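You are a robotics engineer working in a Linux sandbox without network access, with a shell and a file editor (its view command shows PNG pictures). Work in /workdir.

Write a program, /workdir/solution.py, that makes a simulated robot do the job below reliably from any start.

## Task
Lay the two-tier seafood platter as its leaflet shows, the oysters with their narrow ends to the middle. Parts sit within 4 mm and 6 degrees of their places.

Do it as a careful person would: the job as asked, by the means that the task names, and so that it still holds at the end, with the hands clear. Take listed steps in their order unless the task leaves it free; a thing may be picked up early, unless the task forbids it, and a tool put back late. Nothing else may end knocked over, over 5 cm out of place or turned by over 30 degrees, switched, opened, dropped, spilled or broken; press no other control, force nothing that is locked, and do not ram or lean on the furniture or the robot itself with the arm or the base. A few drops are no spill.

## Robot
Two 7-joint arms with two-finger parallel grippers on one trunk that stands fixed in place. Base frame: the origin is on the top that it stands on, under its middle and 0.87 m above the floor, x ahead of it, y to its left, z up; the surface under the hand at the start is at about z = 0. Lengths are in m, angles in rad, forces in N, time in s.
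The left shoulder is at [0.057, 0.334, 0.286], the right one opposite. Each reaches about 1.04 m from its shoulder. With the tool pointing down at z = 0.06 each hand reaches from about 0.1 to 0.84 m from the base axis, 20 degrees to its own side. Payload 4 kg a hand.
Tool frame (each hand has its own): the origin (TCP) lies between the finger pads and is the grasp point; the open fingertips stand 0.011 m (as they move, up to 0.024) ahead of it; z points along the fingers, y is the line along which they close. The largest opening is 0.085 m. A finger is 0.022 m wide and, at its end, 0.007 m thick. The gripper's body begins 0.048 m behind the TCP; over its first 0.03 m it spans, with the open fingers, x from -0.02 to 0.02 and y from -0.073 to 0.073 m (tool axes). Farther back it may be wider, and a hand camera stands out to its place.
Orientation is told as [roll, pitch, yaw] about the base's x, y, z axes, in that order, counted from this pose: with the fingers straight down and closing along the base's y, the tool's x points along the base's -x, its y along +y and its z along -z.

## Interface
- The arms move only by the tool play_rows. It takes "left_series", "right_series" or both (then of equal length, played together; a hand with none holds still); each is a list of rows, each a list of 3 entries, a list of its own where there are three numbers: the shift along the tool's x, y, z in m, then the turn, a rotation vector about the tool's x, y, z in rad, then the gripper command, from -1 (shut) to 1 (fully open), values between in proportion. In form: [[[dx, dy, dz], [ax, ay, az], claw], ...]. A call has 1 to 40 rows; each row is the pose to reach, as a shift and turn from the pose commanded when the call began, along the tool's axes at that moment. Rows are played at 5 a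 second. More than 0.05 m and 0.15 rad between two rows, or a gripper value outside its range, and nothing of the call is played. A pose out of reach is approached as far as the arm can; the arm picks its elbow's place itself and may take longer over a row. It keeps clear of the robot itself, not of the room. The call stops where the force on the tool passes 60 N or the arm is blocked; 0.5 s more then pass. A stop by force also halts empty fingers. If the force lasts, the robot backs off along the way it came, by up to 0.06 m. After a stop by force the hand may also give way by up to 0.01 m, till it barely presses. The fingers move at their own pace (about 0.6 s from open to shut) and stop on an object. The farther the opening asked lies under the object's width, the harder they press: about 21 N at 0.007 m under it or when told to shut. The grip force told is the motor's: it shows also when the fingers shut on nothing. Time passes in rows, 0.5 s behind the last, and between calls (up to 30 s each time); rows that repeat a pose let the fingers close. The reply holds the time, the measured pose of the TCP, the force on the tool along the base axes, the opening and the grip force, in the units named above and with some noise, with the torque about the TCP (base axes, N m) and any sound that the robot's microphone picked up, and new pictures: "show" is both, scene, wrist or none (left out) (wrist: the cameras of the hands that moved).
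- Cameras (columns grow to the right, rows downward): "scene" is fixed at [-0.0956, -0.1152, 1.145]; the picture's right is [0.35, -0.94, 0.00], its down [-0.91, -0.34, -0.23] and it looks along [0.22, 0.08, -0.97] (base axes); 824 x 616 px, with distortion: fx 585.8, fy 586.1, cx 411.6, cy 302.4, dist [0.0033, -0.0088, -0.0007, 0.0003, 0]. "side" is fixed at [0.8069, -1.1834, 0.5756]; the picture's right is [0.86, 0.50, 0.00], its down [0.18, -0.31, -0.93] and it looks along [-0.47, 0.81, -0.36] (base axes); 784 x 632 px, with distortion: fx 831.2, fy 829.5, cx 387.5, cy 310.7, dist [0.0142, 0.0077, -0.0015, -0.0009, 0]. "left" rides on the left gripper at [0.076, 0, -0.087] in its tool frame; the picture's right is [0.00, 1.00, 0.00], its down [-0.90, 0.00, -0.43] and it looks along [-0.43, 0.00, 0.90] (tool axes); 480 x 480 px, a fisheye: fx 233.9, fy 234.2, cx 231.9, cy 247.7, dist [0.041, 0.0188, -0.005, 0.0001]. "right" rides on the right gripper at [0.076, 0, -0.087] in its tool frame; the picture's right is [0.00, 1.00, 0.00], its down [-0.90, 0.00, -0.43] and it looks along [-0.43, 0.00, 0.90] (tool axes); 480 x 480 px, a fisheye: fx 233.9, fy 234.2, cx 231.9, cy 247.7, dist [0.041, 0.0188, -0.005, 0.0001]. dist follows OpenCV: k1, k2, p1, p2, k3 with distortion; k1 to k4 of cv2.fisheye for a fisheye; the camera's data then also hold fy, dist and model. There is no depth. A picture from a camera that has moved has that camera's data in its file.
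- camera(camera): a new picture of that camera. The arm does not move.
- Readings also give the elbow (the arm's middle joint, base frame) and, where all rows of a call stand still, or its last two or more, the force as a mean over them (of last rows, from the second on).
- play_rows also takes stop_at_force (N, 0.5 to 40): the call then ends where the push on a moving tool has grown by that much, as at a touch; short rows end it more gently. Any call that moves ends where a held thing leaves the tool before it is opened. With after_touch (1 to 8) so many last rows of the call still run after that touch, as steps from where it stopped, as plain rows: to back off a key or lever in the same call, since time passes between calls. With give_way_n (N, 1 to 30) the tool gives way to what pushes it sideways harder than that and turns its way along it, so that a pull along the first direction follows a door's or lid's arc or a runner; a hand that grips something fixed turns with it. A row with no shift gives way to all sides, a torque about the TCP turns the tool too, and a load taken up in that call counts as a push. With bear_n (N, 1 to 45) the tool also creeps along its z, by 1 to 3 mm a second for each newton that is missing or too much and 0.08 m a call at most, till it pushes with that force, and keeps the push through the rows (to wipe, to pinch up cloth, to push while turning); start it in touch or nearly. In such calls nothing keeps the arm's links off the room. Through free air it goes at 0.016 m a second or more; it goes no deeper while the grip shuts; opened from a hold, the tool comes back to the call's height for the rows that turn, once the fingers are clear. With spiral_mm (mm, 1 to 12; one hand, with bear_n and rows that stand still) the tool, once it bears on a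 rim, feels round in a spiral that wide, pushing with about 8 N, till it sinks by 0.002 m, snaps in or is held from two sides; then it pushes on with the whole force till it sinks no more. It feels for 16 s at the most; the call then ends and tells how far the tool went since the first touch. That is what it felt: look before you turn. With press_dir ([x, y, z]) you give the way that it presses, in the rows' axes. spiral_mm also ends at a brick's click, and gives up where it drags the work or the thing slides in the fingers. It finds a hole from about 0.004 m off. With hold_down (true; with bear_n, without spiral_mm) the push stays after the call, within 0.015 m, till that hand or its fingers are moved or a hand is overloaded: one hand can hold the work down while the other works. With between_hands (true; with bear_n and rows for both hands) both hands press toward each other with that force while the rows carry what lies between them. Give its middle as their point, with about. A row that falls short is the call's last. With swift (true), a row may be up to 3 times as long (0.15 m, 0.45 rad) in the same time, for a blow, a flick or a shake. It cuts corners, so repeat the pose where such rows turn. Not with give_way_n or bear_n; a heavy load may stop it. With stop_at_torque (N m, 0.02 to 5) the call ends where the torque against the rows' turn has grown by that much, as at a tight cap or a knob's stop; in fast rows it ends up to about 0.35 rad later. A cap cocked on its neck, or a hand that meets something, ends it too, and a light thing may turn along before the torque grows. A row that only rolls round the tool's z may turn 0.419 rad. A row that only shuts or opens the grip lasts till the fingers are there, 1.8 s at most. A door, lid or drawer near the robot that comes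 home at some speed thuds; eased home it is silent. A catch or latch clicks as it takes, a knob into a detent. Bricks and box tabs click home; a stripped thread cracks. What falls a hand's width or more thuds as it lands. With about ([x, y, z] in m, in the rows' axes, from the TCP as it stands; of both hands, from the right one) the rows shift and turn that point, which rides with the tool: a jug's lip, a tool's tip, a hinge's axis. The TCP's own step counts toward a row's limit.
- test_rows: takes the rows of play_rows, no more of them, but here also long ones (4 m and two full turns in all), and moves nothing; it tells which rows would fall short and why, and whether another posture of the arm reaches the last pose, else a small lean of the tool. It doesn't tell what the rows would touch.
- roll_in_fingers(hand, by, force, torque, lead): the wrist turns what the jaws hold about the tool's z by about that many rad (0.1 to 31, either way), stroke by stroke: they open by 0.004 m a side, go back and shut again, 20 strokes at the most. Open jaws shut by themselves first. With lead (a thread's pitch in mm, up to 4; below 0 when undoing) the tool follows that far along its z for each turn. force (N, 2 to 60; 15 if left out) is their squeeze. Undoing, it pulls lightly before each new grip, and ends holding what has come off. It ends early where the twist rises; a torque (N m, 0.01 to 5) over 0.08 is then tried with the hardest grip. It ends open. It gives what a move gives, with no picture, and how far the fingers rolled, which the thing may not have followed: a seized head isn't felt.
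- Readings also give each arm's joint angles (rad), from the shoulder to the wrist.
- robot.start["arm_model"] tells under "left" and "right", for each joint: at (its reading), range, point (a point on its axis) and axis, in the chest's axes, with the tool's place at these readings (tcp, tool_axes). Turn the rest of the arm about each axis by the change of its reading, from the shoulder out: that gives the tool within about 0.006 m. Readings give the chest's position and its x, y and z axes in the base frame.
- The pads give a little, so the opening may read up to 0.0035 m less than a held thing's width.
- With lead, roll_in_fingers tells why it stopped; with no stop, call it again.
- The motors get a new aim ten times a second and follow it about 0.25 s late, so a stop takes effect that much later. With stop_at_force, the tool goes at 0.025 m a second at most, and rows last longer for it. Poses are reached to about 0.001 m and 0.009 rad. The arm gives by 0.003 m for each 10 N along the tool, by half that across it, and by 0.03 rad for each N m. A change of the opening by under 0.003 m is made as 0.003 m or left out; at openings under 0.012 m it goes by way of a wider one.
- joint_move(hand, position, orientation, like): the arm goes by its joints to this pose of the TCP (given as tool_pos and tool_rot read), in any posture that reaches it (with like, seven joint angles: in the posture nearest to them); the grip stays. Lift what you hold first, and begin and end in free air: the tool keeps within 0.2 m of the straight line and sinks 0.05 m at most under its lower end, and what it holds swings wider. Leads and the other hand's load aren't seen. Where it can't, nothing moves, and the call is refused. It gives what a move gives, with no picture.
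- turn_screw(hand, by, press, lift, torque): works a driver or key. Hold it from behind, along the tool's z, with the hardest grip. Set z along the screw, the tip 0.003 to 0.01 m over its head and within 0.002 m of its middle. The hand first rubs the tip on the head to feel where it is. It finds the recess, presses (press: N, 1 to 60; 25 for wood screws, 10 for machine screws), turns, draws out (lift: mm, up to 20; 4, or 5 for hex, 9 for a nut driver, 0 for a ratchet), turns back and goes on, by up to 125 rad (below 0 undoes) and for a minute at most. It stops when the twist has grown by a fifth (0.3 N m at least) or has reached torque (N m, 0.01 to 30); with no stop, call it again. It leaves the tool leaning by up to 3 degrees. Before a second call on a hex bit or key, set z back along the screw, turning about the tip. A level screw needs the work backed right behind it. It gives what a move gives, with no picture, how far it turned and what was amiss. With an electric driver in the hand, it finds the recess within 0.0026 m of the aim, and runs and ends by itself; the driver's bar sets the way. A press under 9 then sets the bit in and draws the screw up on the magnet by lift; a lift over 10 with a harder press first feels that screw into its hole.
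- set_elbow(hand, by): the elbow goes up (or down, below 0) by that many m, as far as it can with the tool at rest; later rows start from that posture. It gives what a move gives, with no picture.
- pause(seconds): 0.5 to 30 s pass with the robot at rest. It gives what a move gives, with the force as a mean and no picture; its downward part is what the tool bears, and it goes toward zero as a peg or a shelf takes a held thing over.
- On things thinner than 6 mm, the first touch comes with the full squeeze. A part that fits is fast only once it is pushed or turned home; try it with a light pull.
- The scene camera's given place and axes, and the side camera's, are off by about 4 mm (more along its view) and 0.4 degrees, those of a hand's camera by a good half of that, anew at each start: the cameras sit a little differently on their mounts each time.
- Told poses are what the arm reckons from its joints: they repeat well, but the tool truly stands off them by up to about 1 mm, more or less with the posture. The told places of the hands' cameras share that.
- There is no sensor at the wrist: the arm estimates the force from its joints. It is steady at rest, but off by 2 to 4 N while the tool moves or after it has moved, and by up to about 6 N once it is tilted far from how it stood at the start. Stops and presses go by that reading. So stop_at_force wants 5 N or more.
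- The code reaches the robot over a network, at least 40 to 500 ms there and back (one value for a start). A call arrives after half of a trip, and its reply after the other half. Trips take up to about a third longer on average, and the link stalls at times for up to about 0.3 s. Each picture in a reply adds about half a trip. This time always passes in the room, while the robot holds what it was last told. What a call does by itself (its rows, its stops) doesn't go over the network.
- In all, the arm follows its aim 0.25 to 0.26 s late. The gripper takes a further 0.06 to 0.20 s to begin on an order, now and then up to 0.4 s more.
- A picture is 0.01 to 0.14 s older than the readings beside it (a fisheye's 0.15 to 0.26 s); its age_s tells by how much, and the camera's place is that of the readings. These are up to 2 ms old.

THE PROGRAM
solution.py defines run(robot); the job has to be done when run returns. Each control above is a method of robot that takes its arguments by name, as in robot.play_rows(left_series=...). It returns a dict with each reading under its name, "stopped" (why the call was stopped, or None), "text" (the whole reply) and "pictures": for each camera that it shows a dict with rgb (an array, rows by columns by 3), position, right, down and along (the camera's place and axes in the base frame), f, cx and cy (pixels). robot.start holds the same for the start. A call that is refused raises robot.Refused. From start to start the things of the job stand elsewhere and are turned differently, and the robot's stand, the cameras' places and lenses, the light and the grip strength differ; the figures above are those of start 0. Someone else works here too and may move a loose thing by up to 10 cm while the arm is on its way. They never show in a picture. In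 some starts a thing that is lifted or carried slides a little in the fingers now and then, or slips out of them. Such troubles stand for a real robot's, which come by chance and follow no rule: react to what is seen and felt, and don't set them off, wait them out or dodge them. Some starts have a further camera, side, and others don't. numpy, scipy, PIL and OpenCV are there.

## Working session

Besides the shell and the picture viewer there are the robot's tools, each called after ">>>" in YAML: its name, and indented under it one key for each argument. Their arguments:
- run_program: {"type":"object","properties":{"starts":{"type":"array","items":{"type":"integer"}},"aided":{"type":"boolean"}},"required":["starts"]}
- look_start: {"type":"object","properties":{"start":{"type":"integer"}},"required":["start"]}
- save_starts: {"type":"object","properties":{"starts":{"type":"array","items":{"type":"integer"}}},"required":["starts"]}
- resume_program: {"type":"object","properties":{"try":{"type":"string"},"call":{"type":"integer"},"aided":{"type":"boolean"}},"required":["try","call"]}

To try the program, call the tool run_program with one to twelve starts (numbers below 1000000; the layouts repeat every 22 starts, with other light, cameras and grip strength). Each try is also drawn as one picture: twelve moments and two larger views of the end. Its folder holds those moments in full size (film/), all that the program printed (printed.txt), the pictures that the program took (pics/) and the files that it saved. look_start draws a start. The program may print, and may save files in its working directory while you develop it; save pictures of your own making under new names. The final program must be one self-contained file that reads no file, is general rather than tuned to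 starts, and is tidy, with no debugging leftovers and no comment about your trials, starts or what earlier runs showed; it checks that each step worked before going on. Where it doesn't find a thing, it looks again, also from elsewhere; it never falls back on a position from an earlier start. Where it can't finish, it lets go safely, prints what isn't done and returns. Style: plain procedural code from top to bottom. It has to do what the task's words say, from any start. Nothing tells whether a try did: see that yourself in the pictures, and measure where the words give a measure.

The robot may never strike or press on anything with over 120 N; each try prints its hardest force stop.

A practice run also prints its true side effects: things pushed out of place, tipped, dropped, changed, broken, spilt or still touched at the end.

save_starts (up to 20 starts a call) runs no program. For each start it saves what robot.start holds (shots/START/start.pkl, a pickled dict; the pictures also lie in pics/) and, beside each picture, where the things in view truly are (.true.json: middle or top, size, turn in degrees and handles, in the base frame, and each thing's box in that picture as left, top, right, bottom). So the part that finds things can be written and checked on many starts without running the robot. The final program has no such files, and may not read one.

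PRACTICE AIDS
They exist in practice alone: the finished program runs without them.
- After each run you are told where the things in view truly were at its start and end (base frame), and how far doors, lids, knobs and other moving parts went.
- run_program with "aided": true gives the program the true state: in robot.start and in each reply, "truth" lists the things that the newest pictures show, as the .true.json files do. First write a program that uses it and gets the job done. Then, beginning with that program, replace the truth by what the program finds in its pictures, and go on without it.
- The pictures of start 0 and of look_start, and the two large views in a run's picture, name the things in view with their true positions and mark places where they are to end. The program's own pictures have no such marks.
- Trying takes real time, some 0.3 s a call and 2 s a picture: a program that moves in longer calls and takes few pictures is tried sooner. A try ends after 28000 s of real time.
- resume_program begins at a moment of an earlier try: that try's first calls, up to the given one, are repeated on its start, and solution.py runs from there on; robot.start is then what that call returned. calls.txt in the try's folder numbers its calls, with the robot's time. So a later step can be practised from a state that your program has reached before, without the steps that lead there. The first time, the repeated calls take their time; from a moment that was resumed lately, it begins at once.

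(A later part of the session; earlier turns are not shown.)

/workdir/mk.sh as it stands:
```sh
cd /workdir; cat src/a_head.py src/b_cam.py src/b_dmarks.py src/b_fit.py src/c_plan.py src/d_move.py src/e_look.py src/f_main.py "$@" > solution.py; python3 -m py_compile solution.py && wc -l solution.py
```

```bash
cd /workdir && cat dev/trace.py dev/inject.py dev/mock.py dev/chk.py dev/ed.py dev/br.sh dev/ev.sh dev/all.py
```

```text
# ---- development tracing
import pickle, sys, builtins, traceback, time
_LOG=[]; _OUT=open('out.txt','w'); _J=[None]
np.set_printoptions(precision=3,suppress=True,linewidth=200)
def _p(*a): builtins.print('%6.1f'%(_J[0].now['t'] if _J[0] else 0),*a,file=_OUT,flush=True)
def print(*a,**k): _p('PRINT',*a); builtins.print('%.0f'%_J[0].now['t'],*[str(x).replace('Trying again: ','')[:90] for x in a])
def _s(P): return f"({P[0,3]*1000:.1f},{P[1,3]*1000:.1f},{P[2,3]*1000:.1f} y{np.degrees(yaw_of(P)):.1f} t{np.degrees(tilt_of(P)):.1f})"
def _wrap(name,show):
    f=globals()[name]
    def g(*a,**k):
        if hasattr(a[0],'robot'): _J[0]=a[0]
        r=f(*a,**k)
        try: t=show(r,*a)
        except Exception as e: t='TRACEBUG '+repr(e)
        if t: _p(name,t)
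        return r
    globals()[name]=g
def _pic(r,job,cam,p):
    p=dict(p); p['rgb']=cv2.imencode('.png',p['rgb'])[1]
    tag=[f.name for f in traceback.extract_stack() if f.name not in('g','_pic','look','look_down','take_picture','views_round','<genexpr>','views_of_counter','<listcomp>','<lambda>')][-1]
    p.update(cam=cam,tag=tag,pose=r.pose,platter=job.platter,parts=[(q.kind,q.pose,q.place) for q in job.parts],read={k:v for k,v in job.now.items() if k not in('pictures','text','truth','arm_model')},truth=_T[0])
    _LOG.append(p); return f'#{len(_LOG)-1} {cam} {tag}'
_wrap('view_of',_pic)
_wrap('calibrate',lambda r,job,h:f'{h} {_s(job.platter)} mount {job.mount[h][:3,3]*1000}')
_F=[]
_wrap('locate',lambda r,v,k,P,sh,tu:_F.append(f"{'*' if tu<1 else ''}{k}:{r[1]:.2f}{_s(r[0])}") if r[1]>0.45 or tu<1 else None)
_wrap('locate_leaning',lambda r,vs,part,*a:_F.append(f"~{len(vs)}{part.kind}:{r[1]:.2f}{_s(r[0])}") if r[1]>0.55 or len(vs)>1 else None)
def _flush(*a):
    t=' '.join(_F); _F.clear(); return t or '-'
_wrap('notice',_flush); _wrap('inspect',_flush); _wrap('move_part',_flush); _wrap('set_down',_flush)
_wrap('examine',lambda r,job,part:f'{r} {part.kind} {_s(part.pose)} {_true(job,part)} | '+' '.join(_flush().split(') ')[::-1]))
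_wrap('look',lambda r,job,h:job.drift[h].any() and f'drift {job.drift[h][:2]*1000}')
_wrap('make_room',lambda r,job,part:part.kind)
_T=[None]
def _true(job,part):
    if not _T[0]: return ''
    t=min((t for t in _T[0] if part.kind in t['name']),key=lambda t:np.linalg.norm(t['centre'][:2]-part.pose[:2,3]),default=None)
    c=part.pose[:3]@[0,0,KINDS[part.kind].height/2,1]
    return t and f"TRUE d{np.round((c-t['centre'])*1000)} y{t['yaw']} t{t['tilt']}"
def take_picture(job,camera):
    r=job.robot.camera(camera=camera); _T[0]=r.get('truth'); return view_of(job,camera,r['pictures'][camera])
_wrap('approach',lambda r,job,part,*a:f'{part.kind} {_s(part.pose)} '+(f'{r.hand} pick {r.pick} place {r.place} cost {r.cost:.1f}' if r else 'NONE'))
def in_reach(job,hand,way):
    t=job.robot.test_rows(**{hand+'_series':as_rows(job,hand,tool_now(job,hand),way)})['text']
    if 'would fall short' in t: _p('OUT OF REACH',joints_now(job,hand),t[:500].replace('\n',' '))
    return 'would fall short' not in t
_wrap('holding',lambda r,job,p:(not r or abs(job.now[p.hand+'_opening']-p.size.width)>0.0015) and f"{r} {job.now[p.hand+'_opening']} {job.now[p.hand+'_gripper_force']}")
_wrap('pose_in_hand',lambda r,v,k,held:f"shift {np.round((r[:3,3]-held[:3,3])*1000,1)} turn {np.round(np.degrees(Rotation.from_matrix(r[:3,:3]@held[:3,:3].T).as_rotvec()),1)} score {agreement(v,k,(v.tool@r)[None])}")
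_wrap('lower',lambda r,job,p,*a:f"{r*1000:.1f} {job.now[p.hand+'_wrist_force']}")
_wrap('misplacement',lambda r,job,part,place:r<5 and (r>0.45 or (part in job.parts and not part.place)) and f"{r:.2f} {place} {_s(part.pose)}")
_wrap('glide',lambda r,*a:r and 'as much as' not in r and r)
_run=run
def run(robot):
    t0=time.process_time()
    try: _run(robot)
    except Exception as e: _p(traceback.format_exc()); builtins.print('CRASH',repr(e)); raise SystemExit(1)
    finally: _p('cpu',time.process_time()-t0); pickle.dump(_LOG,open('log.pkl','wb'))


# ---- development: drop parts on purpose
_RNG=np.random.default_rng(); _DROP=[None]; _DONE={}
_carry,_glide=carry,glide
def carry(job,part,plan,goal):
    _DROP[0]=None
    if _DONE.get(part.kind,0)<_MAX[part.kind] and not getattr(part,'dropped',0) and apart(part.pose,job.platter)>0.17:
        _DONE[part.kind]=_DONE.get(part.kind,0)+1; part.dropped=1; _DROP[0]=(part,plan)
    return _carry(job,part,plan,goal)
_MAX=dict(lemon=2,pot=2,oyster=3,stand=int(_RNG.random()<0.5),dish=int(_RNG.random()<0.5),urchin=3)
def glide(job,hand,way,step=0.03,**o):
    if not _DROP[0] or len(way)<5: return _glide(job,hand,way,step,**o)
    part,plan=_DROP[0]; _DROP[0]=None
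    origin=tool_now(job,hand); poses=eased([origin,*way],step)[:40]; k=int(_RNG.integers(0,len(poses)-3))
    rows=as_rows(job,hand,origin,poses[:k+3])
    for r in rows[k:]: r[2]=min(1,r[2]+0.4)
    job.now=job.robot.play_rows(**{hand+'_series':rows}); at=tool_now(job,hand)
    job.now=job.robot.pause(seconds=1); job.now['stopped']='dropped on purpose'; _LAST.append((part,at,hand))
    return job.now['stopped']
_LAST=[]; _move_part=move_part
def move_part(job,part,plan,goal):
    try: return _move_part(job,part,plan,goal)
    finally:
        if _LAST:
            _,at,hand=_LAST.pop(); park(job,hand); take_picture(job,'scene'); T=list(_T[0]); take_picture(job,hand); T+=_T[0]
            known=[q.pose for q in job.parts if q is not part and q.kind==part.kind]
            T=[t for t in T if part.kind in t['name'] and all(np.linalg.norm(t['centre']-P[:3]@[0,0,KINDS[part.kind].height/2,1])>0.012 for P in known)]
            t=min(T,key=lambda t:np.linalg.norm(t['centre'][:2]-at[:2,3]),default=None)
            print('DROP',part.kind,f'z{at[2,3]:.2f}',t and f"went {np.linalg.norm(t['centre'][:2]-at[:2,3])*1000:.0f} r{np.linalg.norm(t['centre'][:2]-job.platter[:2,3])*1000:.0f} z{t['centre'][2]} tilt {t['tilt']}")
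            if t and t['tilt']>_GIVE_UP:
                for n,v in enumerate(views_round(job,make_pose(t['centre']))):
                    if n==2: break
                if part.kind in SEATED: raise SystemExit(0)
                job.parts.remove(part); free=[p for s in free_places(job) for p in s if p[0]==part.kind]
                pl=min(free,key=lambda p:apart(goal_pose(job,p),make_pose(t['centre'])))
                for s in LEAFLET:
                    if pl in s: s.remove(pl)
_GIVE_UP=50
"""logic test: kinematic robot and truth-based scores"""
exec(open('/workdir/dev/all.py').read())
import traceback
class Refused(Exception): pass
W=SimpleNamespace()
def keypts(kind):
    if kind=='socket': return np.zeros((1,3)),1
    if kind=='platter': return np.array([[0,0,SOCKET_Z],[0.048,0,SOCKET_Z]]),2
    s=KINDS[kind]
    pts=[[0,0,s.height],[0,0,s.height-0.012]]
    if s.folds!=ROUND: pts.append([s.radius*0.6,0,s.height])
    return np.array(pts),(1 if s.folds==ROUND else s.folds)
def agreement(view,kind,poses,count=None):
    pts,folds=keypts(kind)
    if count: pts=pts[:1]
    if kind=='socket': T=[W.platter@make_pose(s) for s in SOCKETS] if not any(p.kind=='dish' and apart(p.pose,W.platter)<0.05 for p in W.parts) else []
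    elif kind=='platter': T=[W.platter]
    else: T=[p.pose for p in W.parts if p.kind==kind and tilt_of(p.pose)<1.2]
    best=np.zeros(len(poses)); px=project(view,transform(poses,pts))
    for t in T:
        u=project(view,transform(t,pts))[0]
        if not(0<u[0]<view.free.shape[1]-1 and 0<u[1]<view.free.shape[0]-1) or not view.free[int(u[1]),int(u[0])]: continue
        sc=np.linalg.norm(t[:3,3]-view.pose[:3,3])/view.focal[0]
        for f in range(1 if count else folds):
            d=np.linalg.norm(px-project(view,transform(t@make_pose(turn=2*np.pi*f/folds*UP),pts)),axis=-1).mean(-1)*sc
            best=np.maximum(best,0.9/(1+d/0.004)*(d<0.012))
    return best
def make_view(picture,pose,tool=None,opening=0):
    view = SimpleNamespace(pose=pose, tool=tool, rgb=picture["rgb"],
                           fisheye=picture["model"] == "fisheye", dist=[float(k) for k in picture["dist"]],
                           focal=[float(picture["f"]), float(picture["fy"])], centre=[float(picture["cx"]), float(picture["cy"])])
    view.free = np.ones(view.rgb.shape[:2],np.float32) if tool is None else free_pixels(view, opening)
    return view
def floor_of(p):
    d=apart(p.pose,W.platter)
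    on=lambda k:any(q.kind==k and q is not p and apart(q.pose,W.platter)<0.02 for q in W.parts)
    if d<0.065 and on('dish'): return 0.124
    if d<0.03 and p.kind=='dish' and on('stand'): return 0.106
    return 0.016 if d<0.16 else KINDS[p.kind].start_z
class Robot:
    Refused=Refused
    def __init__(s,i,events):
        st,T=load_start(i); s.start=st; s.arms={h:read_arm(st,h) for h in HANDS}; s.t=0; s.calls=0; s.pics=0; s.events=events
        s.j={h:np.array(st[h+'_joint angles']) for h in HANDS}; s.op=dict.fromkeys(HANDS,0.085); s.held={}
        s.P={h:stance_pose(np.r_[st[h+'_tool_pos'],st[h+'_tool_rot'][::-1]]) for h in HANDS}
        W.parts=[Part(NAMES[t['name']],true_pose(t)) for t in T if t['name']!='ice platter']
        P=[true_pose(t) for t in T if t['name']=='ice platter'][0]; W.platter=make_pose(P[:3,3],wrap(yaw_of(P),np.pi)*UP)
    def reply(s,stopped=None):
        s.calls+=1; r={'t':s.t,'stopped':stopped,'text':'','pictures':{}}
        for h in HANDS:
            st=as_stance(s.P[h]); r.update({h+'_tool_pos':list(st[:3]),h+'_tool_rot':list(st[3:][::-1]),h+'_joint angles':list(s.j[h]),h+'_opening':s.op[h],h+'_gripper_force':10 if h in s.held else 0,h+'_wrist_force':[0,0,0]})
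        s.events(s); return r
    def goto(s,h,P):
        s.P[h]=P
        if h in s.held: s.held[h][0].pose=P@s.held[h][1]
        j=SimpleNamespace(platter=W.platter,parts=W.parts)
        mine=s.held.get(h,[None])[0] or min(W.parts,key=lambda p:np.linalg.norm(transform(p.pose,body_points(p.kind))-P[:3,3],axis=1).min())
        if P[2,3]<0.25 and hand_room(j,as_stance(P)[None],s.op[h],obstacles(j,mine))[0]<=0 and s.t>getattr(s,'lastc',-9)+8: s.lastc=s.t; print('%.0f'%s.t,'!! COLLISION',h,as_stance(P))
    def play_rows(s,left_series=None,right_series=None,stop_at_force=None):
        h='left' if left_series else 'right'; rows=left_series or right_series; O=s.P[h]; assert len(rows)<=40; stop=None; last=np.eye(4)
        for sh,tu,claw in rows:
            R=make_pose(sh,tu); a,b=difference(last,R); last=R
            assert np.linalg.norm(a)<=0.05 and np.linalg.norm(b)<=0.15,(a,b)
            P=O@R; s.t+=0.2
            j,e=follow(s.arms[h],s.j[h][None],P[None],4); s.j[h]=j[0]; s.goto(h,P)
            if h in s.held:
                p=s.held[h][0]; under=floor_of(p)-p.pose[2,3]
                if under>0.001:
                    s.goto(h,shifted(P,under*UP)); stop='as much as'
                    if not stop_at_force: print('!! RAMMED',p.kind,under)
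                    break
        want=(claw+1)/2*0.085; s.t+=0.7
        if h in s.held and want>s.op[h]:
            p=s.held.pop(h)[0]; p.pose=make_pose([*p.pose[:2,3],floor_of(p)],yaw_of(p.pose)*UP)
        if h not in s.held:
            for p in W.parts:
                loc=transform(np.linalg.inv(s.P[h])@p.pose,body_points(p.kind)); w=KINDS[p.kind].width
                if p.kind=='oyster' and abs((np.linalg.inv(s.P[h])@p.pose)[1,0])>0.8: w=0.079
                inside=np.any(np.all(abs(loc-[0,0,0.008])<[0.012,s.op[h]/2,0.022],1))
                if inside and want<w<=s.op[h]+1e-4: s.held[h]=(p,np.linalg.inv(s.P[h])@p.pose); want=w; break
            s.op[h]=want
        return s.reply(stop)
    def test_rows(s,**k): s.calls+=1; return {'text':''}
    def joint_move(s,hand,position,orientation,like):
        s.j[hand]=np.array(like); s.t+=3; s.goto(hand,stance_pose(np.r_[position,orientation[::-1]])); return s.reply()
    def camera(s,camera):
        s.pics+=1; r=s.reply(); r['pictures']={camera:s.start['pictures'][camera]}; return r
def events_for(seed,drops,moves,plat=0):
    rng=np.random.default_rng(seed)
    def ev(s):
        for h,(p,_) in list(s.held.items()):
            if p.kind not in SEATED and p.pose[2,3]>floor_of(p)+0.01 and rng.random()<drops:
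                del s.held[h]; s.op[h]=KINDS[p.kind].squeeze
                p.pose=make_pose([*(p.pose[:2,3]+rng.normal(0,0.004,2)),floor_of(p)],(yaw_of(p.pose)+rng.normal(0,0.2))*UP); print('%.0f'%s.t,'** drop',p.kind,p.pose[:3,3])
        if rng.random()<moves:
            c=[p for p in W.parts if apart(p.pose,W.platter)>0.17 and p not in [x[0] for x in s.held.values()]]
            for _ in range(30 if c else 0):
                p=c[rng.integers(len(c))]; Q=shifted(p.pose,polar(rng.uniform(.03,.1),rng.uniform(0,7),0))@make_pose(turn=rng.normal(0,0.3)*UP)
                j=SimpleNamespace(platter=W.platter,parts=W.parts)
                if apart(Q,W.platter)>0.17 and Q[0,3]>0.1 and (Q[0,3]<W.platter[0,3]+0.15 or abs(Q[1,3]-W.platter[1,3])>0.26) and all(apart(Q,q.pose)>0.05 for q in W.parts if q is not p) and KDTree(obstacles(j,p)[:,:2]).query(transform(Q,body_points(p.kind))[:,:2])[0].min()>0.008 and min(np.linalg.norm(s.P[h][:3,3]-x[:3,3]) for h in HANDS for x in(Q,p.pose))>0.09+KINDS[p.kind].radius:
                    p.pose=Q; print('%.0f'%s.t,'** move',p.kind,Q[:3,3]); break
    return ev
def trial(i,ev):
    r=Robot(i,ev); t0=time.time()
    try: run(r)
    except Exception: traceback.print_exc()
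    j=SimpleNamespace(platter=W.platter)
    worst=max(min(misplacement(j,p,pl) for p in W.parts if p.kind==pl[0]) for st in LEAFLET for pl in st)
    print(f'== start {i} worst {worst:.2f} calls {r.calls} pics {r.pics} t {r.t:.0f} cpu {time.time()-t0:.0f}',flush=True)
if __name__=='__main__':
    import os
    for x in os.environ.get('TRACE','').split(): os.chdir('/workdir/tmp'); exec(open(f'/workdir/dev/{x}.py').read())
    d,m=float(sys.argv[1]),float(sys.argv[2])
    for i in map(int,sys.argv[3:]): trial(i%22,events_for(i,d,m))
exec(open('/workdir/dev/all.py').read())
def judge(T):
    """T: list of (kind,x,y,z,yaw[,tilt])"""
    p=[t for t in T if t[0]=='platter'][0]; job=SimpleNamespace(platter=make_pose([p[1],p[2],0],wrap(np.radians(p[4]+90),np.pi)*UP)); out=[]
    Z=dict(lemon=.030,pot=.032,oyster=.026,stand=.066,dish=.123,urchin=.138); wd=wt=0
    for pl in sum(LEAFLET,[]):
        g=goal_pose(job,pl); t=min((t for t in T if t[0]==pl[0]),key=lambda t:np.hypot(t[1]-g[0,3],t[2]-g[1,3]))
        d=np.linalg.norm([t[1]-g[0,3],t[2]-g[1,3],t[3]-Z[pl[0]]])*1000; a=abs(np.degrees(turn_between(pl[0],make_pose(turn=np.radians(t[4])*UP),g)))
        if len(t)>5: a=max(a,t[5])
        out.append(f'{pl[0][0]}{d:.1f}'+(f'/{a:.0f}' if a>0.5 else '')); wd=max(wd,d); wt=max(wt,a)
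    return f"{'OK ' if wd<=4 and wt<=6 else 'BAD'} worst {wd:.1f} mm {wt:.1f} deg | "+' '.join(out)
if __name__=='__main__':
  for d in sys.argv[1:]:
    L=raw(d); seen={}
    for p in L[-2:]:
        for t in p['truth']: seen[(t['name'],tuple(np.round(t['centre'],2)))]=t
    print(d,judge([(NAMES[t['name']],*t['centre'],t['yaw'],t['tilt']) for t in seen.values()]))
def sub(f,a,b):
    s=open(f).read(); assert s.count(a)==1,(f,a,s.count(a)); open(f,'w').write(s.replace(a,b))
def cut(f,a,b,new):
    s=open(f).read(); i=s.index(a); j=s.index(b,i) if b else len(s); open(f,'w').write(s[:i]+new+s[j:])
# brief: br.sh run from to [width]
sh /workdir/dev/ev.sh $1 $2 $3 400 | grep -vE "drift|#[0-9]|notice|inspect|misplacement 0.[0-5]" | sed 's/ | .*//; s/pick \[[^ ]* *[^ ]* *[^ ]* */pick [/; s/  */ /g' | cut -c1-${4:-150}
# usage: ev.sh run from to [width]
awk -v a=$2 -v b=$3 '$1>=a && $1<=b' /workdir/runs/$1/out.txt | grep -v "track_platter" | sed 's/ view_of / /; s/ t0\.0)/)/g; s/\.0 y/ y/g' | cut -c1-${4:-150}
import sys,glob
for f in sorted(glob.glob('/workdir/src/*.py'))+['/workdir/dev/tl.py']: exec(compile(open(f).read(),f,'exec'))
```

```bash
cd /workdir && cat dev/tl.py tmp/t1.py tmp/ds.py tmp/pl.py tmp/v9.py; cat tmp/o1 tmp/o2; ls runs
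```

```text
import pickle, json, glob, time
NAMES={'lemon half':'lemon','sauce pot':'pot','oyster':'oyster','ring stand':'stand','ice dish':'dish','sea urchin':'urchin','ice platter':'platter'}
def true_pose(t):
    yaw=np.radians(t['yaw']+(90 if t['name']=='ice platter' else 0))
    return make_pose([t['centre'][0],t['centre'][1],t['foot_top_z'][0] if t['tilt']<1 else t['centre'][2]-t['size'][2]/2],yaw*UP)
def load_start(i):
    s=pickle.load(open(f'/workdir/shots/{i}/start.pkl','rb')); T={}
    for f in glob.glob(f'/workdir/shots/{i}/pics/*.true.json'):
        for t in json.load(open(f))['things']: T[(t['name'],tuple(t['centre']))]=t
    return s,list(T.values())
np.set_printoptions(precision=3,suppress=True,linewidth=200)
def load_log(d):
    L=pickle.load(open(f'/workdir/runs/{d}/log.pkl','rb'))
    for p in L: p['rgb']=cv2.imdecode(p['rgb'],1)
    return L
def truth_near(p,kind=None,near=None):
    kind=kind or p['kind']; near=p['near'] if near is None else near
    t=min((t for t in p['truth'] if NAMES[t['name']]==kind),key=lambda t:np.linalg.norm(true_pose(t)[:3,3]-near[:3,3]))
    return true_pose(t)
def patch(view,pose,z,hx,hy,res,img=None):
    a=-np.arange(-hx,hx,res)-res/2; b=-np.arange(-hy,hy,res)-res/2
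    X=np.stack(np.broadcast_arrays(a[:,None],b[None,:],z),-1)
    uv=project(view,X@pose[:3,:3].T+pose[:3,3]).astype(np.float32)
    return cv2.remap(view.rgb if img is None else img,uv,None,cv2.INTER_CUBIC)
def sheet(ims,n,name='a'):
    ims=[np.clip(i,0,255).astype(np.uint8) for i in ims]
    ims=[np.dstack([i]*3) if i.ndim==2 else i for i in ims]
    ims+=[ims[0]*0]*(-len(ims)%n)
    cv2.imwrite(f'/workdir/tmp/{name}.png',np.vstack([np.hstack(ims[k:k+n]) for k in range(0,len(ims),n)])[:,:,::-1])
RUNS=['007_start0','007_start9','008_start5','008_start10','008_start11','008_start18']

def vw(p,corr=None):
    if p['cam'] in HANDS:
        return make_view(p,np.eye(4) if corr is None else corr[p['cam']],tool_now(SimpleNamespace(now=p['read']),p['cam']),p['read'][p['cam']+'_opening'])
    return make_view(p,np.eye(4))
def err(P,T,folds=1):
    return np.r_[(P[:3,3]-T[:3,3])*1000,np.degrees(wrap(yaw_of(P)-yaw_of(T),2*np.pi/folds)),np.degrees(tilt_of(P))]
_C={}
def cv(d,p):
    """calibrated view, moved so that the platter is where the truth says"""
    if not _C: _C.update(pickle.load(open('/workdir/tmp/corr.pkl','rb')))
    v=vw(p,_C[d][0])
    if p['cam'] in HANDS:
        P=_C[d][1]; mean=(P['left'][:3,3]+P['right'][:3,3])/2*[1,1,0]
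        v.pose=shifted(v.pose,mean-P[p['cam']][:3,3])
    return v
def overlay(v,kind,P,scale=2,im=None,col=(255,0,0)):
    if im is None: im=cv2.resize((255*(v.rgb/255)**0.8).astype(np.uint8),None,fx=scale,fy=scale,interpolation=cv2.INTER_CUBIC)
    eyes=transform(np.linalg.inv(P[None]),v.pose[None,:3,3])
    for f,w,line in marks(kind,eyes):
        if v.features[f].ndim==3:
            px=project(v,transform(P[None],line))[0]; px=(px[1:]+px[:-1])/2
            for q,ww in zip(px,np.broadcast_to(w,(1,len(px)))[0]):
                if ww: cv2.circle(im,tuple(((q+.5)*scale-.5).round().astype(int).tolist()),1,col,-1)
    return im
def tcentre(p,kind,near):
    t=min((t for t in p['truth'] if NAMES[t['name']]==kind),key=lambda t:np.linalg.norm(true_pose(t)[:3,3]-near[:3,3]))
    return t

def tool(p): return tool_now(SimpleNamespace(now=p['read'],drift=dict.fromkeys(HANDS,np.zeros(3))),p['cam'])
def lv(p):
    if p['cam'] in HANDS: return make_view(p,p['pose'],tool(p),p['read'][p['cam']+'_opening'])
    return make_view(p,p['pose'])
def crop(v,point,half=60,size=320,im=None):
    u=project(v,np.array(point,float))
    s=size/(2*half)
    M=np.array([[s,0,size/2-s*u[0]],[0,s,size/2-s*u[1]]])
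    return cv2.warpAffine(v.rgb if im is None else im,M,(size,size),flags=cv2.INTER_CUBIC),M
def draw(im,M,v,kind,P,col=(255,0,0)):
    eyes=transform(np.linalg.inv(P[None]),v.pose[None,:3,3])
    for f,w,line in marks(kind,eyes):
        if v.features[f].ndim==3:
            px=project(v,transform(P[None],line))[0]; px=(px[1:]+px[:-1])/2
            for q,ww in zip(px,np.broadcast_to(w,(1,len(px)))[0]):
                if ww: cv2.circle(im,tuple((M@np.r_[q,1]).round().astype(int).tolist()),1,col,-1)
    return im
def label(im,t):
    cv2.putText(im,t,(3,14),0,0.45,(0,255,0),1); return im
def raw(d): return pickle.load(open(f'/workdir/runs/{d}/log.pkl','rb'))
def dv(p):
    p=dict(p); p['rgb']=cv2.imdecode(p['rgb'],1); return lv(p)
def in_sight(view,pose,s): return slant(view,pose)<s and sample(view.free, project(view, pose[None, :3, 3]))[0] > 0
def relook(p,platter=None):
    """the logged picture through the present look()"""
    q=dict(p); q['rgb']=cv2.imdecode(p['rgb'],1); h=p['cam']
    job=SimpleNamespace(now=p['read'],drift=dict.fromkeys(HANDS,np.zeros(3)),platter=p['platter'],parts=[Part(*x) for x in p['parts']],handled=set(),robot=SimpleNamespace(camera=lambda camera:{'pictures':{h:q}}),mount={h:np.linalg.inv(tool(p))@p['pose']})
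    return job,look(job,h)
exec(open('/workdir/dev/all.py').read())
D=pickle.load(open('tmp/odd.pkl','rb')); res={}
def tumble(views,kind,pose):
    for lim,dr in (([0.015,0.015,0.015,3,3,3],20000),([0.004,0.004,0.004,3,3,3],8000),([0.003,0.003,0.003,.4,.4,.7],1500)):
        pose,score=fit(views,kind,pose,lim,pose@make_pose(KINDS[kind].height/2*UP),dr,True)
    return pose,score
for i,(k,sel) in list(enumerate(D.items()))[int(sys.argv[1])::2]:
    views=[dv(p) for p in sel]; h=KINDS[k[1]].height/2; t0=time.time()
    P,s=tumble(views,k[1],make_pose(np.array(k[2])-h*UP+[0.006,-0.006,-0.005],UP))
    print(i,k[1],'true',k[3],k[4],'fit %.0f %.0f'%(np.degrees(tilt_of(P)),np.degrees(yaw_of(P))),((P[:3]@[0,0,h,1]-k[2])*1000).round(),'%.2f'%s,np.array([agreement(v,k[1],P[None],None,True)[0] for v in views]).round(2),'%.0fs'%(time.time()-t0),flush=True)
exec(open('/workdir/dev/all.py').read())
D={}
for d in sys.argv[1:]:
    L=raw(d)
    for n,p in enumerate(L):
        if p['cam'] not in HANDS or p['pose'][2,3]<0.26: continue
        for t in p['truth'] or []:
            k=NAMES[t['name']]; c=np.array(t['centre'])
            odd=k!='platter' and (t['tilt']>5 or min(abs(t['foot_top_z'][0]-z) for z in(0,.004,KINDS[k].laid_z))>0.002) and (c[2]<0.075 or k=='urchin' and np.linalg.norm(c[:2]-p['platter'][:2,3])<0.08)
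            if odd and np.linalg.norm(p['pose'][:2,3]-c[:2])<0.22:
                D.setdefault((d,k,tuple(t['centre']),t['tilt'],t['yaw']),[]).append(dict(p,n=n))
out={}
for key,ps in D.items():
    sel=[]
    for p in sorted(ps,key=lambda p:p['tag']=='inspect'):
        v=dv(p)
        if in_sight(v,make_pose(key[2]),2) and all(np.linalg.norm(p['pose'][:2,3]-q['pose'][:2,3])>0.13 for q in sel): sel.append(p)
        if len(sel)==3: break
    if len(sel)==3 and not any(k[:2]==key[:2] and abs(k[3]-key[3])<3 and np.linalg.norm(np.subtract(k[2],key[2]))<0.012 for k in out): out[key]=sel
pickle.dump(out,open('tmp/odd.pkl','wb'))
ims=[]
for i,(k,sel) in enumerate(out.items()):
    print(i,k[0][4:],*k[1:],[p['n'] for p in sel])
    if k[3]>25: ims+=[label(crop(dv(p),k[2],36,160)[0],f'{i} t{k[3]}') for p in sel]
sheet(ims,9)
exec(open('/workdir/dev/all.py').read())
def mkjob(i):
    s,T=load_start(i)
    job=SimpleNamespace(now=dict(s),arms={h:read_arm(s,h) for h in HANDS},parts=[],handled=set(),failed=[],tries={},rounds=0,opening=dict.fromkeys(HANDS, WIDE_OPEN), drift=dict.fromkeys(HANDS, np.zeros(3)))
    for t in T:
        if t['name']=='ice platter': job.platter=true_pose(t); job.platter=make_pose(job.platter[:3,3],wrap(yaw_of(job.platter),np.pi)*UP)
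        else: job.parts.append(Part(NAMES[t['name']],true_pose(t)))
    job.middle=job.platter[:3,3]
    for h in HANDS: job.now[h+'_joint angles']=postures(job.arms[h],park_stance(job,h)[None],0)[0][0]
    return job
if __name__=='__main__':
  for i in map(int,sys.argv[1:]):
    job=mkjob(i)
    out=[];t0=time.time()
    for step in LEAFLET:
        free=list(step)
        for part in sorted([p for p in job.parts if p.kind in [f[0] for f in step]],key=lambda p:np.linalg.norm(p.pose[:2,3]-job.arms[KINDS[p.kind].hand].shoulder[:2])):
            mine=[f for f in free if f[0]==part.kind]
            size=KINDS[part.kind]; goals=[goal_pose(job,f) for f in mine]
            plans=plan_move(job,part,size,goals,[size.hand])
            if not plans or plans[0].cost>3.5: plans=plan_move(job,part,size,goals,HANDS)
            if not plans: out.append(f'{part.kind}:NONE'); g=0
            else:
                p=plans[0]; g=p.goal; out.append(f'{part.kind[0]}:{p.hand[0].upper()}{np.degrees(p.pick[4]):.0f}/{p.cost:.1f}')
            part.pose=goal_pose(job,mine[g]); part.place=mine[g]; free.remove(mine[g])
    print(i,' '.join(out),f'{time.time()-t0:.0f}s',flush=True)
exec(open('/workdir/dev/all.py').read())
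ims=[]
for a in sys.argv[2:]:
    d,ns,*c=a.split(':'); L=raw(d)
    for n in map(int,ns.split(',')):
        v=dv(L[n])
        if c: x=[float(t) for t in c[0].split(',')]; im=crop(v,x[:3],x[3],360)[0]
        else: im=cv2.resize(v.rgb,(360,360))
        ims.append(label(im,f'{d} {n}'))
sheet(ims,int(sys.argv[1]))
0 lemon true 1 163.0 fit 2 66 [-1.  0.  1.] 0.69 [0.66 0.63 0.77] 3s
2 oyster true 2 -147.0 fit 97 21 [ 1. -2.  0.] 0.50 [0.42 0.54 0.55] 5s
4 oyster true 46 -22.0 fit 117 -24 [-4. -3. -4.] 0.57 [0.47 0.59 0.66] 4s
6 lemon true 8 -16.0 fit 21 71 [ 2. -3. -1.] 0.30 [0.22 0.44 0.24] 3s
8 urchin true 33 -149.0 fit 32 73 [ 0.  1. -1.] 0.84 [0.73 0.85 0.93] 5s
10 urchin true 31 -85.0 fit 30 -161 [-0.  1. -0.] 0.84 [0.8  0.88 0.85] 5s
12 pot true 180 -27.0 fit 177 -145 [-0.  1. -3.] 0.56 [0.67 0.56 0.46] 4s
14 oyster true 23 5.0 fit 35 10 [ 1. -4. -1.] 0.42 [0.43 0.49 0.37] 5s
16 oyster true 29 6.0 fit 103 5 [ 2. -2.  3.] 0.50 [0.56 0.48 0.47] 4s
18 urchin true 180 -174.0 fit 165 -72 [-1.  1.  0.] 0.62 [0.64 0.53 0.69] 4s
20 lemon true 72 -179.0 fit 70 43 [ 0. -0.  1.] 0.75 [0.75 0.83 0.68] 6s
22 pot true 0 -79.0 fit 0 64 [ 0. -0.  2.] 0.75 [0.76 0.71 0.78] 3s
24 lemon true 13 160.0 fit 10 62 [ 1. -0. -1.] 0.67 [0.59 0.8  0.63] 4s
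26 oyster true 12 78.0 fit 103 83 [-1.  5.  4.] 0.47 [0.53 0.5  0.38] 4s
28 lemon true 68 -48.0 fit 67 100 [0. 0. 0.] 0.78 [0.77 0.75 0.83] 3s
30 lemon true 61 -64.0 fit 59 94 [-1. -1.  2.] 0.75 [0.81 0.73 0.73] 3s
1 lemon true 23 -23.0 fit 20 95 [-0.  1. -1.] 0.67 [0.7  0.64 0.67] 4s
3 oyster true 24 -30.0 fit 129 -33 [ 1. -7.  3.] 0.57 [0.55 0.64 0.52] 5s
5 oyster true 0 -21.0 fit 4 -21 [-1.  0. -2.] 0.71 [0.69 0.68 0.76] 7s
7 urchin true 8 -143.0 fit 7 74 [ 0.  0. -0.] 0.76 [0.82 0.73 0.71] 5s
9 urchin true 180 -165.0 fit 176 -148 [-0. -1.  0.] 0.58 [0.5  0.81 0.44] 4s
11 lemon true 11 15.0 fit 8 61 [-0.  0.  1.] 0.63 [0.68 0.89 0.3 ] 3s
13 oyster true 23 -30.0 fit 88 155 [-2. -3.  0.] 0.51 [0.6  0.35 0.6 ] 5s
15 oyster true 41 2.0 fit 121 -3 [-1. -3. -3.] 0.55 [0.56 0.53 0.56] 4s
17 urchin true 29 -139.0 fit 27 8 [-0.  1. -0.] 0.62 [0.62 0.74 0.48] 4s
19 lemon true 161 0.0 fit 162 95 [-1. -5.  2.] 0.80 [0.8  0.79 0.81] 3s
21 lemon true 91 -109.0 fit 94 68 [1. 0. 2.] 0.66 [0.64 0.54 0.79] 3s
23 lemon true 161 -5.0 fit 167 40 [-0.  0.  3.] 0.82 [0.82 0.81 0.81] 3s
25 oyster true 17 -131.0 fit 20 -131 [2. 0. 0.] 0.63 [0.5  0.73 0.67] 4s
27 oyster true 0 78.0 fit 33 76 [ 5. -2. -2.] 0.51 [0.52 0.51 0.5 ] 4s
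29 pot true 67 -69.0 fit 67 21 [-0.  0. -0.] 0.75 [0.71 0.88 0.64] 3s
31 oyster true 0 125.0 fit 0 124 [ 0. -0. -3.] 0.64 [0.63 0.58 0.7 ] 4s
003_start10
004_start9
005_start11
006_start11
006_start18
007_start0
007_start9
008_start10
008_start11
008_start18
008_start5
009_start0
009_start1
009_start3
010_start1
010_start11
010_start12
010_start13
010_start14
010_start15
010_start16
010_start2
010_start4
010_start6
010_start7
010_start8
011_start11
011_start2
011_start3
011_start4
012_start11
012_start2
012_start3
012_start4
013_start14
013_start17
013_start5
013_start7
```

```bash
cd /workdir && sed -i 's/^def agreement(view,kind,poses,count=None):/def agreement(view,kind,poses,count=None,tumbled=False):/' dev/mock.py && time TRACE=trace OMP_NUM_THREADS=1 python3 dev/mock.py 0.03 0.005 5 2>&1 | tail -20; sh mk.sh dev/trace.py
```

```text
52 55 ** move stand [ 0.101 -0.046  0.   ]
79 79 ** drop lemon [0.404 0.15  0.016]
86 the part has slipped out
138 142 ** move dish [ 0.476 -0.194  0.   ]
151 152 ** move lemon [ 0.235 -0.307  0.   ]
155 things round the lemon have moved
296 303 ** move oyster [0.259 0.512 0.004]
356 356 ** drop oyster [ 0.398 -0.038  0.016]
361 the part has slipped out
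480 487 ** drop oyster [0.235 0.105 0.016]
493 the part has slipped out
823 827 ** drop urchin [0.359 0.095 0.124]
833 the part has slipped out
861 863 ** move urchin [0.42  0.429 0.004]
871 873 ** move urchin [0.369 0.414 0.004]
873 the urchin is no longer there
936 things round the urchin have moved
1009 The platter is laid.
1009 == start 5 worst 0.00 calls 550 pics 163 t 1009 cpu 52
1480 solution.py
real	0m52.448s
user	0m50.419s
sys	0m0.248s
```

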